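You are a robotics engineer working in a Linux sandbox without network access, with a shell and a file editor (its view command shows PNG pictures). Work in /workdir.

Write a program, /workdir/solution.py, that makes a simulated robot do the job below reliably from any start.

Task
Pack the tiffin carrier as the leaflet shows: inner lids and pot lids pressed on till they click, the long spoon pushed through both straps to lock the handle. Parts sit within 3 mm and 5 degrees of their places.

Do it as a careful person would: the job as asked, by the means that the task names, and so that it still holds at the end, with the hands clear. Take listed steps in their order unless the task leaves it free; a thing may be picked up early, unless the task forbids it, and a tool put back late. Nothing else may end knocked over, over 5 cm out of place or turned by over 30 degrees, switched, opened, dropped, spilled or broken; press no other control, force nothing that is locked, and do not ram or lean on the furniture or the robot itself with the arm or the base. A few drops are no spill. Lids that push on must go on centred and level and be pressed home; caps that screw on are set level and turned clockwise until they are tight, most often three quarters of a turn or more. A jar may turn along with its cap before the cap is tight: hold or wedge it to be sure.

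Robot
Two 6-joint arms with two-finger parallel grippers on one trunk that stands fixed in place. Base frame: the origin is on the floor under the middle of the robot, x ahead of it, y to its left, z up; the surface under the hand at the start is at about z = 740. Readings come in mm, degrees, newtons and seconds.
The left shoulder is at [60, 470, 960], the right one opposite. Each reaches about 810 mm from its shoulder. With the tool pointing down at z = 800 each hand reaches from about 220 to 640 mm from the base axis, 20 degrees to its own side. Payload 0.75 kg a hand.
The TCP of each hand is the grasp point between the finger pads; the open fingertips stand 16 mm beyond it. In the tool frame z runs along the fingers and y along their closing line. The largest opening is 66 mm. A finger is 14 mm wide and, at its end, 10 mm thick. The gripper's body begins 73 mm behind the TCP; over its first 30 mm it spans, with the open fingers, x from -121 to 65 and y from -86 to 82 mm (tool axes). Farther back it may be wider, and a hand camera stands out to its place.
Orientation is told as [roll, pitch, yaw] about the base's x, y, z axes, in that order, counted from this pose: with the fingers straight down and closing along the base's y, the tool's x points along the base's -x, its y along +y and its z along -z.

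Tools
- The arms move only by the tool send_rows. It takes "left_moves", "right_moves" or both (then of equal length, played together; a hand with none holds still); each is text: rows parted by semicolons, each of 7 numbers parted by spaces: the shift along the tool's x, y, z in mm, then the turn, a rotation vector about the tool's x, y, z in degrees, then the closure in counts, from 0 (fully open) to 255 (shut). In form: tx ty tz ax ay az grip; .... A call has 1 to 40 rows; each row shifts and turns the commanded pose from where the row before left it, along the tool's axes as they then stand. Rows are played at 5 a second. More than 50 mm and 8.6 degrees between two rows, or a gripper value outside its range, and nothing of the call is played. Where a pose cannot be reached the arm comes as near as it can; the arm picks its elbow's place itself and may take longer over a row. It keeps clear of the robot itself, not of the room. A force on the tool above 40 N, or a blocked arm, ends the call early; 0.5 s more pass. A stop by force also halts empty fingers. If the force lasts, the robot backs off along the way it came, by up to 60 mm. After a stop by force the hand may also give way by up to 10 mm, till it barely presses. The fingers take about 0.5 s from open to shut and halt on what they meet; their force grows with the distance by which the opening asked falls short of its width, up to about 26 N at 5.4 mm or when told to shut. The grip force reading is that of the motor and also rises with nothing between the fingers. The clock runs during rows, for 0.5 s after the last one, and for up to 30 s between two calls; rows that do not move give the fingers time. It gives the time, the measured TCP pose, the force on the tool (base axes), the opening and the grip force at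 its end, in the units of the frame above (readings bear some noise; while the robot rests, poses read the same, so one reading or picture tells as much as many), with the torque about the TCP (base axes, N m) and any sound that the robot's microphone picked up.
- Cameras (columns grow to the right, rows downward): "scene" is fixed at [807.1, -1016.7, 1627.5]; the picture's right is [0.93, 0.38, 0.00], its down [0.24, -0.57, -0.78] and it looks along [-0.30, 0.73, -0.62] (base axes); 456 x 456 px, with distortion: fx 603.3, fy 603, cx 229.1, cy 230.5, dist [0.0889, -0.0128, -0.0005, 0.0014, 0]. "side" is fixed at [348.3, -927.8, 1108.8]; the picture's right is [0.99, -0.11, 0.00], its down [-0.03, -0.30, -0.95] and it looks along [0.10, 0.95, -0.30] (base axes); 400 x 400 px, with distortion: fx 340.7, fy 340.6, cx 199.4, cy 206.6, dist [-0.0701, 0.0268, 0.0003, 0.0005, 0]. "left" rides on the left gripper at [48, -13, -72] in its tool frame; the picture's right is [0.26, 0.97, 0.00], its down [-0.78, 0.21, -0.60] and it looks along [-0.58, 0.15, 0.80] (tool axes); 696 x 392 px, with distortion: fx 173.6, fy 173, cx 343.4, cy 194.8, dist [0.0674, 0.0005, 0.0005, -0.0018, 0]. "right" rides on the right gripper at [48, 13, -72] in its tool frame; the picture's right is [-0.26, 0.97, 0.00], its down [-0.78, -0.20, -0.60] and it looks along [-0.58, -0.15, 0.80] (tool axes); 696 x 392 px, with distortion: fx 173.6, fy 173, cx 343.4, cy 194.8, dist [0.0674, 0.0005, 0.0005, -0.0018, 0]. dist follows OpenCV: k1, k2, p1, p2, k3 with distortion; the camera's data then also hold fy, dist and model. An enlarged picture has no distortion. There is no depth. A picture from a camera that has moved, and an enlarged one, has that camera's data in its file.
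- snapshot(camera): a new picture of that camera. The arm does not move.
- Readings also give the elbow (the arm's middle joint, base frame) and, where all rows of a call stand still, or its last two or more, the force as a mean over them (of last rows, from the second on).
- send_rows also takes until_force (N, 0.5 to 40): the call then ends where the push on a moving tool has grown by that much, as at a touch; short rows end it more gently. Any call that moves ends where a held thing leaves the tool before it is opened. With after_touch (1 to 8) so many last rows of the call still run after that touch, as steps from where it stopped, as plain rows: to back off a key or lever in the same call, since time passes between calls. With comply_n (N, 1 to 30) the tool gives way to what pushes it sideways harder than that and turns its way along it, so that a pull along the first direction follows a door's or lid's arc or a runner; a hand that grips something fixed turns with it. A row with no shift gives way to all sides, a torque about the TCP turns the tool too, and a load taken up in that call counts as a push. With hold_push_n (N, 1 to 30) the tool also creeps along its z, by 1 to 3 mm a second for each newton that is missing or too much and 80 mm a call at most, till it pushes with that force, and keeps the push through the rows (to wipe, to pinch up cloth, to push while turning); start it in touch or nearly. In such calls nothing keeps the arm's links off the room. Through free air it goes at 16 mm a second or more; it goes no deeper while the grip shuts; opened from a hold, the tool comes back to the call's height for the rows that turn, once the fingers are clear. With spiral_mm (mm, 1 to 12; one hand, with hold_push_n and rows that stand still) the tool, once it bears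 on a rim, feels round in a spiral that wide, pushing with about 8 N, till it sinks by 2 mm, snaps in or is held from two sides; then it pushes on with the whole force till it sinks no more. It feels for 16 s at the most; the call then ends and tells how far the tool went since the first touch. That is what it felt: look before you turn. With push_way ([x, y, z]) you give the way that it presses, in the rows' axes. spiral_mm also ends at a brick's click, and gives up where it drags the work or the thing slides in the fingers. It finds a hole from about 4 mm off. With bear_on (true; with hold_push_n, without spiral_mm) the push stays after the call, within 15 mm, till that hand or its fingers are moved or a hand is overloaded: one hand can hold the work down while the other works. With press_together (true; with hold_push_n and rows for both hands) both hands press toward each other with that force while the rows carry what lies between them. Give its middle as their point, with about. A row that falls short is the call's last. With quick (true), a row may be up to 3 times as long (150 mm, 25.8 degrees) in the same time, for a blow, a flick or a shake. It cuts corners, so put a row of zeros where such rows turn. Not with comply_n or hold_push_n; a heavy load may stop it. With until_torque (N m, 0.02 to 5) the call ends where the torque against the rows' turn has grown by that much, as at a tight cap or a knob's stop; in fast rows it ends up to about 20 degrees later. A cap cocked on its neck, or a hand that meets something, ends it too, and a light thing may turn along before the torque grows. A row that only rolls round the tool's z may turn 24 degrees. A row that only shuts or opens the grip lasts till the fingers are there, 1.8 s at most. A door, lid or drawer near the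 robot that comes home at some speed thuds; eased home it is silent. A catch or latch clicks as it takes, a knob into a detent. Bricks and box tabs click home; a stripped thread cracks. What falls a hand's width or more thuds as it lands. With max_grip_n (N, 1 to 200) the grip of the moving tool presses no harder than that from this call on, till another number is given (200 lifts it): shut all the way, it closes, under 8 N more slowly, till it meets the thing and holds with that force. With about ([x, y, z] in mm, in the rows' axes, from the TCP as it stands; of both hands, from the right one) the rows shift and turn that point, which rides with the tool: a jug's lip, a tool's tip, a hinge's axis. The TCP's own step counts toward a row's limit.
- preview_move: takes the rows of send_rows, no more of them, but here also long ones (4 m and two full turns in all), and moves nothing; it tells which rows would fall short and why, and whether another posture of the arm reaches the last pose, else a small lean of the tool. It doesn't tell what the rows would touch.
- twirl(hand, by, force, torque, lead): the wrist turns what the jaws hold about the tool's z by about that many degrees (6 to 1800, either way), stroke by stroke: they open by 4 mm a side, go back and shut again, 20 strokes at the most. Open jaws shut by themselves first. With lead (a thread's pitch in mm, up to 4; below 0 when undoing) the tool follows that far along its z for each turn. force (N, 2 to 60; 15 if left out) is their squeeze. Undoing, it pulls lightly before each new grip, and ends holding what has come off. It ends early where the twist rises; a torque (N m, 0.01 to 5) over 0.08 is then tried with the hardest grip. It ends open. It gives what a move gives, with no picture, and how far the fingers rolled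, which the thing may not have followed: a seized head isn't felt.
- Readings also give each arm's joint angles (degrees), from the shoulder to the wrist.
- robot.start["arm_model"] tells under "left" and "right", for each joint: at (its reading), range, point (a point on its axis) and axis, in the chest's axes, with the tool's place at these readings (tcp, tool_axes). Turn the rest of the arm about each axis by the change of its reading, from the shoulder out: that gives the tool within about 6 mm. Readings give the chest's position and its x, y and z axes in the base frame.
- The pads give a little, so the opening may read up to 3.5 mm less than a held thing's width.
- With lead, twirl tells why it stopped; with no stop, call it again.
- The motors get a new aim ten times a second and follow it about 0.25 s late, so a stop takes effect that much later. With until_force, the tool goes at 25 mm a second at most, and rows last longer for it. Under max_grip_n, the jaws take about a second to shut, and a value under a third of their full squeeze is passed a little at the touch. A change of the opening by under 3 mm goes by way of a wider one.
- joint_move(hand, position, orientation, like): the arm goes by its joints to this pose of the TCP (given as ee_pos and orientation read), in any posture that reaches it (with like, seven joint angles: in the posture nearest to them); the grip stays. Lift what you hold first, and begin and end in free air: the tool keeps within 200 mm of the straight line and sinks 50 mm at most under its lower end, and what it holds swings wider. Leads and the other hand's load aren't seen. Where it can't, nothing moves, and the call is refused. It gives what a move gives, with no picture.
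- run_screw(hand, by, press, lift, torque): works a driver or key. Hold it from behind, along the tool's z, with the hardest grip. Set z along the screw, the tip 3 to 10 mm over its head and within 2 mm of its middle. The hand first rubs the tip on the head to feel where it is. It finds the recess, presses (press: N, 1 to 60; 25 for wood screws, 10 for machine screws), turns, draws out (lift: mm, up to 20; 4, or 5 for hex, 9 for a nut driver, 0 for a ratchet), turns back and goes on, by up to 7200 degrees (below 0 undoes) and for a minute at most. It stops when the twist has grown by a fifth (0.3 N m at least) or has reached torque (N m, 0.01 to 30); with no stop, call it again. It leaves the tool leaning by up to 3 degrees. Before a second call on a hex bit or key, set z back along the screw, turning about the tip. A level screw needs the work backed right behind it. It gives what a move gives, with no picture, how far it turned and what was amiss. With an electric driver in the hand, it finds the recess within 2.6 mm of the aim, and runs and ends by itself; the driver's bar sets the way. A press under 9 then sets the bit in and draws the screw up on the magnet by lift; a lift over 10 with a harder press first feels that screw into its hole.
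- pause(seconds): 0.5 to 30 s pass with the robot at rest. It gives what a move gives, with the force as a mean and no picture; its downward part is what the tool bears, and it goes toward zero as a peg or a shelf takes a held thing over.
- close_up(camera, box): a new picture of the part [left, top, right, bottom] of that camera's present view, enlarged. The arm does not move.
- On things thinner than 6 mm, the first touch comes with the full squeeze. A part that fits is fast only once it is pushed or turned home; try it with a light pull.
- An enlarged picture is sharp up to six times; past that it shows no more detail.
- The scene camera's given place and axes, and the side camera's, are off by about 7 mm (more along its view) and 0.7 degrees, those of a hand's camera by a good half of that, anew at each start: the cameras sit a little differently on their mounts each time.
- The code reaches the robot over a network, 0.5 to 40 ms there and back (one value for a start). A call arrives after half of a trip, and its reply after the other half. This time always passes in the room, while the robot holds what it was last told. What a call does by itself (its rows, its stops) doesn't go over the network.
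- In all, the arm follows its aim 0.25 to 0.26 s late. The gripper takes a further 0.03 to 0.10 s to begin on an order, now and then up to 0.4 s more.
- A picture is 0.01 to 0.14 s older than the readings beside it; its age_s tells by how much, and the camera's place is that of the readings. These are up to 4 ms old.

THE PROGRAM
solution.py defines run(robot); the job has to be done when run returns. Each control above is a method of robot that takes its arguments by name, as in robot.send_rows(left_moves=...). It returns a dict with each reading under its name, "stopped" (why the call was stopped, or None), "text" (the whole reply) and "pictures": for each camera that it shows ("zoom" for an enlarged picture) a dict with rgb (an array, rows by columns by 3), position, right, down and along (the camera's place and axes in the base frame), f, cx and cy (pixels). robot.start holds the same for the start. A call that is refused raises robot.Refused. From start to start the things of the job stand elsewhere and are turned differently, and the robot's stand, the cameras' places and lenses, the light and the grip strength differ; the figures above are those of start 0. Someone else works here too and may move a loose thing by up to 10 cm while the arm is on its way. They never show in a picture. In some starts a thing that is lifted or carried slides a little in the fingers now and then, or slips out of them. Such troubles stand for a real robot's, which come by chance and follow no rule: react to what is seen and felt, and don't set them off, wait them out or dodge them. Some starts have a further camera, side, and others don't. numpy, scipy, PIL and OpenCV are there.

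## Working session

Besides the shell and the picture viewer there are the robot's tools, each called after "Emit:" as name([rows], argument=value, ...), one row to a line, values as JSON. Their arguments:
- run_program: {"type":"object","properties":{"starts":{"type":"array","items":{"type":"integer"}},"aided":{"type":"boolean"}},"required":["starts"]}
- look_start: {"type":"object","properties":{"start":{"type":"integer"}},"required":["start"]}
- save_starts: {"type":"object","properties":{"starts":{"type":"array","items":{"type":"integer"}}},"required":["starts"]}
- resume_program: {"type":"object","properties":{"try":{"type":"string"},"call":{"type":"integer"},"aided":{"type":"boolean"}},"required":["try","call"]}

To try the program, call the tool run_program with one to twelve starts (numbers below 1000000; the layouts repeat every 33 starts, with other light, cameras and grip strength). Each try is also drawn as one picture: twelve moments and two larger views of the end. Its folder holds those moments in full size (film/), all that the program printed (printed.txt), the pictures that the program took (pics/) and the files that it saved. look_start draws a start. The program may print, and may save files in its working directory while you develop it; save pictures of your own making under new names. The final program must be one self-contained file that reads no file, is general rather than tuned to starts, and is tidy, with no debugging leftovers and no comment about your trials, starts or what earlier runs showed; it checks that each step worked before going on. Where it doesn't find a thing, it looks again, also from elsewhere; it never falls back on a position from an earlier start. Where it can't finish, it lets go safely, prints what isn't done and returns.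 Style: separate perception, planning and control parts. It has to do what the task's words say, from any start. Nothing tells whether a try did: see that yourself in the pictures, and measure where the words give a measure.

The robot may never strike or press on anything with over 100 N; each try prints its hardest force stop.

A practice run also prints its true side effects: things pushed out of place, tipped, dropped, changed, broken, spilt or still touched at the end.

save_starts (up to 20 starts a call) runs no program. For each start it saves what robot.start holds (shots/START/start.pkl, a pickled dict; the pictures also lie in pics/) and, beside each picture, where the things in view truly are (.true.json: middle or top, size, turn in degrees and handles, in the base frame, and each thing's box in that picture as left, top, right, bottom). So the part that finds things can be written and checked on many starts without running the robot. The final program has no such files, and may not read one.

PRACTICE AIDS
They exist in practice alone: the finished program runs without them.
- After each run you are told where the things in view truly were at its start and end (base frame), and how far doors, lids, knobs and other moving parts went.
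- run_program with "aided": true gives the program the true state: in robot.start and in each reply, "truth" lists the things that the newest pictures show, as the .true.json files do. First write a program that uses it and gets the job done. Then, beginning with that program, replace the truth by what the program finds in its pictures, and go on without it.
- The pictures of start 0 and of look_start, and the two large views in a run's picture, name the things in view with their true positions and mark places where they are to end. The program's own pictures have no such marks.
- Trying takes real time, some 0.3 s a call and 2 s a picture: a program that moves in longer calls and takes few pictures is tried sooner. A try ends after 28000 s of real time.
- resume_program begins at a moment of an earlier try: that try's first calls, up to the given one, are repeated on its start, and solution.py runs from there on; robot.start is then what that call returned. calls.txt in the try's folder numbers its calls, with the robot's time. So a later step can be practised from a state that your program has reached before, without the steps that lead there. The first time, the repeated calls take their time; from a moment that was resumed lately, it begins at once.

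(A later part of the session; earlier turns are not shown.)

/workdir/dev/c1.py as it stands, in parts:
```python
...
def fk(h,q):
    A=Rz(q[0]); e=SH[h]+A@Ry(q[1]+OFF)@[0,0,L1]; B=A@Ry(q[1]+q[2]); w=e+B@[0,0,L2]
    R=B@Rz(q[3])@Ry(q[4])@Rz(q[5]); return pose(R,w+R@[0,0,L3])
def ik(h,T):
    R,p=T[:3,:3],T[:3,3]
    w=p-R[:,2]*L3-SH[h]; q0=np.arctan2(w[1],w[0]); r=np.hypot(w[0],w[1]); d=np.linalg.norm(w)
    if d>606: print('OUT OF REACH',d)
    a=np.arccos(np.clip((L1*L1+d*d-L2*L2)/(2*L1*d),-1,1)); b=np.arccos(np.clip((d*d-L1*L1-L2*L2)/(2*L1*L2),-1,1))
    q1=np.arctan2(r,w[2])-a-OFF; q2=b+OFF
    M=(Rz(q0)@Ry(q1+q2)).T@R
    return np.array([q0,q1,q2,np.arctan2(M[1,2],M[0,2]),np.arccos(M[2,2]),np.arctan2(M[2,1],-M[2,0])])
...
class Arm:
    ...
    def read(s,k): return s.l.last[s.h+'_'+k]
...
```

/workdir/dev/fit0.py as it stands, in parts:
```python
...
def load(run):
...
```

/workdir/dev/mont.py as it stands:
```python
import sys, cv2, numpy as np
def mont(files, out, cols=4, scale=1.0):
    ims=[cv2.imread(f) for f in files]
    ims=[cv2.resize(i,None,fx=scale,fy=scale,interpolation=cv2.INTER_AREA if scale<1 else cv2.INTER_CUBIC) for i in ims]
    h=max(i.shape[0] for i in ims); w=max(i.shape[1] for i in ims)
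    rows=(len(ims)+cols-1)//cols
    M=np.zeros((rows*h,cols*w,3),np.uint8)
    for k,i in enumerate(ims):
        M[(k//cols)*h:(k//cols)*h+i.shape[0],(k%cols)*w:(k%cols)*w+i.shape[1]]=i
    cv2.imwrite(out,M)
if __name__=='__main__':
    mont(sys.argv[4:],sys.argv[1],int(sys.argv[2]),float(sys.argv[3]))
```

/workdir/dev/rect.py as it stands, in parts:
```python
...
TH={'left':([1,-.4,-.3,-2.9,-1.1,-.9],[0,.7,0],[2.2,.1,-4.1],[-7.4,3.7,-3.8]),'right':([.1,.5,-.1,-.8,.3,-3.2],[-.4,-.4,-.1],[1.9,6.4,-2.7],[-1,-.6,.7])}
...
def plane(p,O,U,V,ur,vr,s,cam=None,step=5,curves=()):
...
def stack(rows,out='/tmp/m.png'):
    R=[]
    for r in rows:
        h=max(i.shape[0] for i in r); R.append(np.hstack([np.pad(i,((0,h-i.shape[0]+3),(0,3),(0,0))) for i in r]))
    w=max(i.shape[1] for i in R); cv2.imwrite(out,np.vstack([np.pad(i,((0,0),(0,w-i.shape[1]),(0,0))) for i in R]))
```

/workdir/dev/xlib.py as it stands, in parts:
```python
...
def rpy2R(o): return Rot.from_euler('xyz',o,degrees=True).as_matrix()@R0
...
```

```bash
cd /workdir; python3 - <<'E'
import sys; sys.path.insert(0,'dev')
from rect import *
log,pics=load('runs/006_start0')
ims=[]
for i,U in ((44,0),(45,1),(46,1)):
    p=pics[i]; r=p['read']; q=ik('right',np.array(r['right_ee_pos']),rpy2R(r['right_orientation']))
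    P,R=fk('right',q+np.radians(TH['right'][0]))
    ims.append(plane(p,P,R[:,U],-R[:,2],(-130,100) if U==0 else (-100,100),(-30,260),2.4,step=10))
stack([ims])
E
```

```text
(no output)
```

View /tmp/m.png

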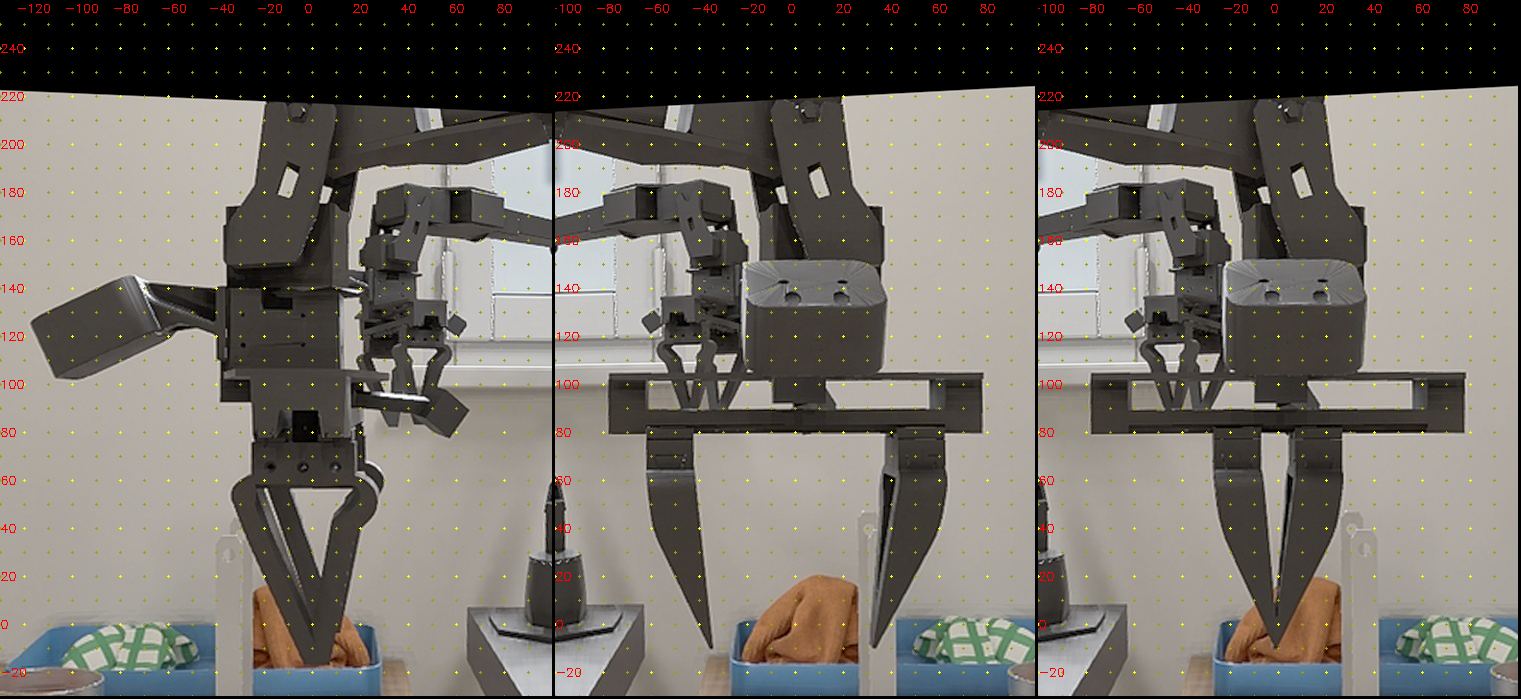

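```bash
cd /workdir
python3 - <<'E'
import json,glob,pickle,numpy as np
for s in range(33):
    th={}
    for f in glob.glob(f'shots/{s}/pics/*.true.json'):
        for t in json.load(open(f))['things']: th[(t['name'],tuple(t['centre']))]=t
    T=list(th.values()); g=lambda n:[t for t in T if t['name']==n]
    fr=g('carrier frame')[0]; b=g('blue board')[0]
    f=lambda n:' '.join('%d,%d'%tuple(t['centre'][:2])+('/%d'%t['yaw'] if n in('carrier handle','long spoon','carrier frame','blue board') else '')+('^%d'%t['tilt'] if t.get('tilt') and n!='long spoon' else '') for t in g(n))
    print(s,'|'.join(f(n) for n in('blue board','carrier frame','rice tier','dal tier','rasam tier','empty tier','inner lid','cashew pot','spice powder pot','pot lid','carrier lid','carrier handle','long spoon')))
E
python3 dev/mont.py /tmp/m.png 6 0.55 $(for s in 1 2 3 4 5 7 9 10 11 12 13 14 15 16 18 19 20 22; do echo shots/$s/pics/000_scene.png; done)
```

```text
0 460,20/-90|415,20/-90|550,-140|585,168|633,373|400,-140|400,180 430,393|528,-404|515,-255|377,-415^32 425,-255|570,20|335,-280/-90|312,28/-90
1 510,120/-90|465,120/-90|600,-40|707,269^8|616,428|450,-40|450,280 384,482|580,-249|660,-156|496,-295 475,-155|598,110|385,-180/-90|362,128/-90
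2 505,-28/-90|460,-27/-90|594,-188|596,132|620,280|463,-162|446,133 446,283|603,-436|623,-296|434,-436 485,-289|615,-28|337,-209/105|357,-19/-90
3 460,20/-90|415,20/-90|550,-140|550,180|587,319|400,-140|400,180 337,393|517,-325|515,-255|425,-335 425,-255|570,20|335,-280/-90|312,28/-90
4 510,120/-90|465,120/-90|600,-40|668,287|630,453|459,-20|450,280 479,455|553,-270|345,-44|466,-302 475,-155|620,120|385,-180/-90|362,128/-90
5 510,70/-90|465,70/-90|600,-90|716,264^7|587,442|450,-90|450,230 359,410|533,-369^24|534,-276|629,-346 475,-205|620,70|385,-230/-90|362,78/-90
6 510,70/-90|465,70/-90|600,-90|668,228|568,373|450,-90|450,230 364,426|625,-312|596,-209|477,-326 475,-205|616,90|385,-230/-90|362,78/-90
7 510,20/-90|465,20/-90|600,-140|600,180|568,354|450,-140|450,180 373,317|518,-420^24|659,-248|475,-335 475,-255|620,20|385,-280/-90|362,28/-90
8 460,-80/-90|415,-80/-90|550,-240|606,73|550,275|400,-240|401,110 345,273|611,-507|540,-348|466,-500 429,-344|570,-80|335,-380/-90|312,-72/-90Traceback (most recent call last):
  File "<stdin>", line 7, in <module>
IndexError: list index out of range
```

View /tmp/m.png

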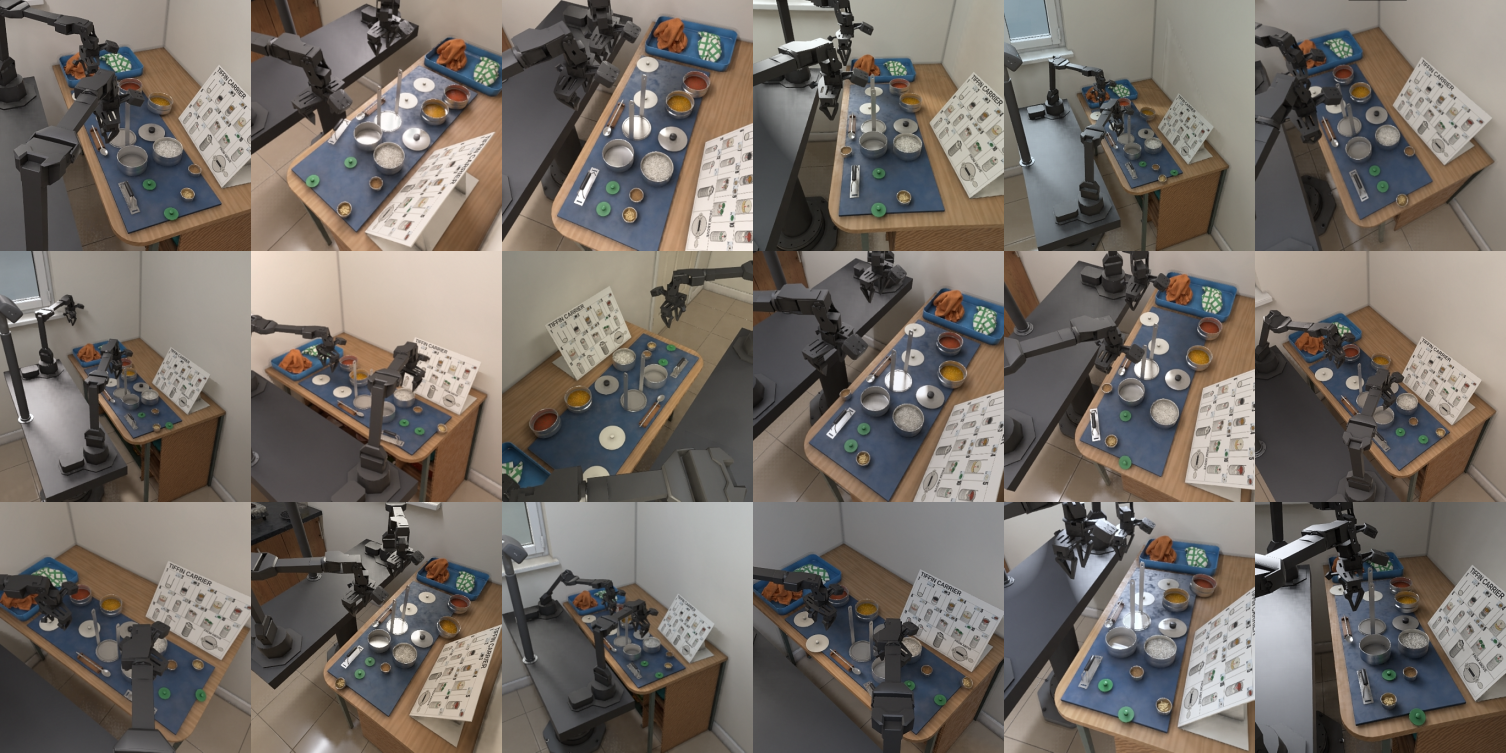

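```bash
cd /workdir; cat > dev/layouts.py <<'E'
import json,glob,numpy as np
NOM={'carrier frame':(-45,0,875),'carrier lid':(110,0,764),'long spoon':(-148,8,768),'spoon rest':(-148,25,760),'empty tier':(-60,-160,777),'rice tier':(90,-160,777),'carrier handle':(-125,-300,777),'inner lid':(-60,160,758),'pot lid':(-35,-275,760),'dal tier':(90,160,777),'rasam tier':(110,340,777),'spice powder pot':(55,-275,762),'cashew pot':(55,-355,762)}
def layout(s):
    th={}
    for f in glob.glob(f'/workdir/shots/{s}/pics/*.true.json'):
        for t in json.load(open(f))['things']: th[(t['name'],tuple(t['centre']))]=t
    T=list(th.values()); b=[t for t in T if t['name']=='blue board'][0]
    for n,o in NOM.items():
        k=(2 if n in('inner lid','pot lid') else 1)-sum(t['name']==n for t in T)
        for i in range(k): T.append(dict(name=n,centre=[b['centre'][0]+o[0],b['centre'][1]+o[1],o[2]],yaw=-90,tilt=0,guess=True))
    return T
if __name__=='__main__':
  for s in range(9,33):
    T=layout(s); g=lambda n:[t for t in T if t['name']==n]
    f=lambda n:' '.join('%d,%d'%tuple(t['centre'][:2])+('/%d'%t['yaw'] if n in('carrier handle','long spoon','carrier frame','blue board') and t['yaw']!=-90 else '')+('^%d'%t['tilt'] if t.get('tilt') and n!='long spoon' else '')+'?'*('guess' in t) for t in g(n))
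    print(s,'|'.join(f(n) for n in('blue board','carrier frame','rice tier','dal tier','rasam tier','empty tier','inner lid','cashew pot','spice powder pot','pot lid','carrier lid','carrier handle','long spoon')))
E
python3 dev/layouts.py; python3 - <<'E'
import sys; sys.path.insert(0,'/workdir/dev')
from rect import *
log,pics=load('runs/007_start0')
for i,p in enumerate(pics): print(i,os.path.basename(p['file'])[:9],p['cam'][0],np.round(p['position']).astype(int),round(p['f']),end=' ; ')
E
```

```text
0 006_right r [ 441 -372  784] 174 ; 1 007_zoom. r [ 441 -372  784] 1066 ; 2 008_zoom. r [ 441 -372  784] 876 ; 3 009_zoom. r [ 441 -372  784] 369 ; 4 011_right r [ 463 -302  783] 174 ; 5 012_zoom. r [ 463 -302  783] 1047 ; 6 013_zoom. r [ 463 -302  783] 537 ; 7 017_right r [ 362 -270  968] 174 ; 8 018_zoom. r [ 362 -270  968] 368 ; 9 020_right r [ 387 -215  961] 174 ; 10 021_zoom. r [ 387 -215  961] 355 ; 11 026_left. l [460 301 778] 174 ; 12 027_zoom. l [460 301 778] 628 ; 13 028_zoom. l [460 301 778] 1034 ; 14 030_left. l [473 186 776] 174 ; 15 031_zoom. l [473 186 776] 702 ; 16 032_zoom. l [473 186 776] 716 ; 17 037_left. l [288 230 785] 174 ; 18 038_zoom. l [288 230 785] 1054 ; 19 042_left. l [286  70 966] 174 ; 20 043_zoom. l [286  70 966] 288 ; 21 044_zoom. l [286  70 966] 880 ; 22 045_zoom. l [286  70 966] 880 ; 23 049_left. l [513 187 955] 174 ; 24 050_zoom. l [513 187 955] 354 ; Traceback (most recent call last):
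  File "/workdir/dev/layouts.py", line 14, in <module>
    T=layout(s); g=lambda n:[t for t in T if t['name']==n]
  File "/workdir/dev/layouts.py", line 7, in layout
    T=list(th.values()); b=[t for t in T if t['name']=='blue board'][0]
                           ~~~~~~~~~~~~~~~~~~~~~~~~~~~~~~~~~~~~~~~~~^^^
IndexError: list index out of range
```

```bash
cd /workdir; python3 - <<'E'
s=open('dev/layouts.py').read()
s=s.replace("T=list(th.values()); b=[t for t in T if t['name']=='blue board'][0]","""T=list(th.values()); b=[t for t in T if t['name']=='blue board']
    if not b:
        f=[t for t in T if t['name']=='carrier frame'][0]['centre']; b=[dict(name='blue board',centre=[f[0]+45,f[1],745],yaw=-90,tilt=0,guess=True)]; T+=b
    b=b[0]""")
open('dev/layouts.py','w').write(s)
E
python3 dev/layouts.py; python3 dev/mont.py /tmp/m.png 2 1.0 runs/007_start0/pics/{038_zoom,043_zoom,044_zoom,045_zoom,027_zoom,050_zoom}.png
```

```text
9 510,70?|465,70|600,-90|600,230|631,371|461,-75|450,230 431,373|496,-359|563,-228|582,-370^23 475,-205|620,70|385,-230|362,78
10 510,-30|465,-30|616,-194|590,129|663,293|450,-190|450,130 449,319|560,-474^19|589,-307|478,-399 475,-305|626,-37|338,-323/106|362,-22
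11 460,70?|415,70|586,-98|609,221|640,387^11|400,-90|384,274 331,446|529,-276|515,-205|441,-336 422,-216|570,70|335,-230|312,78
12 510,-30|465,-30|600,-190|648,112|562,282|450,-190|450,130 364,306|543,-401|322,-221^20|475,-385 475,-305|620,-30|385,-330|362,-22
13 460,70|415,70|566,-131|627,211|629,419|400,-90|421,228 308,394|411,-319|289,-110|491,-369^24 417,-194|570,70|313,-277/-57|312,78
14 456,-25/-89|411,-26/-89|559,-194|639,150^10|532,320|399,-186|430,124 318,289|585,-432|516,-299|493,-405 426,-301|566,-23|310,-273/91|309,-20/-89
15 510,-30|465,-30|600,-190|674,125|633,304|450,-190|507,130 417,316|636,-395|565,-305|527,-468^25 443,-345|617,-44|353,-287/-88|362,-22
16 460,20|415,20|550,-140|653,155^9|633,362|400,-140|400,180 445,341|386,-420^23|510,-245|425,-335 425,-255|570,20|335,-280|312,28
17 460,70|415,70|550,-90|550,230|548,414|400,-90|400,230 352,395|412,-355|574,-203|425,-285 425,-205|570,70|335,-230|312,78
18 460,-30|415,-30|550,-190|550,130|559,309|400,-190|400,130 329,348|534,-409|605,-323|447,-440 425,-305|570,-30|335,-330|312,-22
19 510,70|465,70|600,-90|647,227|616,413|450,-90|351,256 405,424|650,-368^26|579,-214|512,-339 475,-205|620,70|342,-133/-104|362,78
20 460,20|415,20|550,-140|550,180|654,334^9|400,-140|400,180 490,330|609,-344|495,-251|505,-398 407,-322|570,20|335,-280|312,28
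21 460,-30|415,-30|550,-190|631,121|652,300^9|400,-190|400,130 423,288|362,-444|525,-294|457,-471^21 425,-305|570,-30|335,-330|312,-22
22 460,70|422,78/82|550,-90|614,201|630,351|400,-90|474,335 318,433|395,-315|494,-224|468,-378^17 425,-205|570,70|335,-230|312,78
23 460,20|426,-2/178|550,-140|621,207|552,377|400,-140|400,180 353,361|574,-388|494,-253|474,-357 425,-255|569,44|335,-280|312,28
24 460,20|415,20|550,-140|474,183|582,337|400,-140|311,224 308,366|590,-253|462,-312|560,-417^27 378,-295|571,0|296,-266/-84|312,28
25 460,20|415,20|550,-140|607,180|597,373|400,-140|419,194 368,346|587,-403|594,-246|432,-367 425,-255|570,20|318,-294/-78|312,28
26 460,20|415,20|579,-220|595,180|641,363^11|400,-140|319,208 422,354|499,-393|356,-389|603,-340 451,-271|570,20|335,-280|312,28
27 460,70|415,70|578,-68|599,225|581,404|415,-77|400,230 419,411|512,-302|515,-205|416,-291 425,-205|570,70|257,-201/88|312,78
28 510,70|465,70|600,-90|676,273|604,436|450,-90|450,230 378,433|399,-356|592,-202|532,-340 475,-205|620,70|339,-187/97|362,78
29 460,20|415,20|550,-140|575,176|547,376|400,-140|383,204 307,336|590,-304|475,-262|590,-406 433,-355|570,20|295,-301/106|312,28
30 510,-30|465,-30|600,-190|600,130|640,282|450,-190|450,130 385,286|629,-448|565,-305|546,-415 475,-305|611,-23|394,-415/-67|362,-22
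31 460,-30|415,-30|550,-190|670,129^7|592,330|400,-190|431,121 385,308|510,-414|515,-305|601,-414 425,-305|570,-30|335,-330|312,-22
32 460,70|415,70|560,-157|583,246|545,413|400,-90|426,256 350,405|592,-356|294,-93|535,-278 425,-205|570,70|313,-272/117|312,78
```

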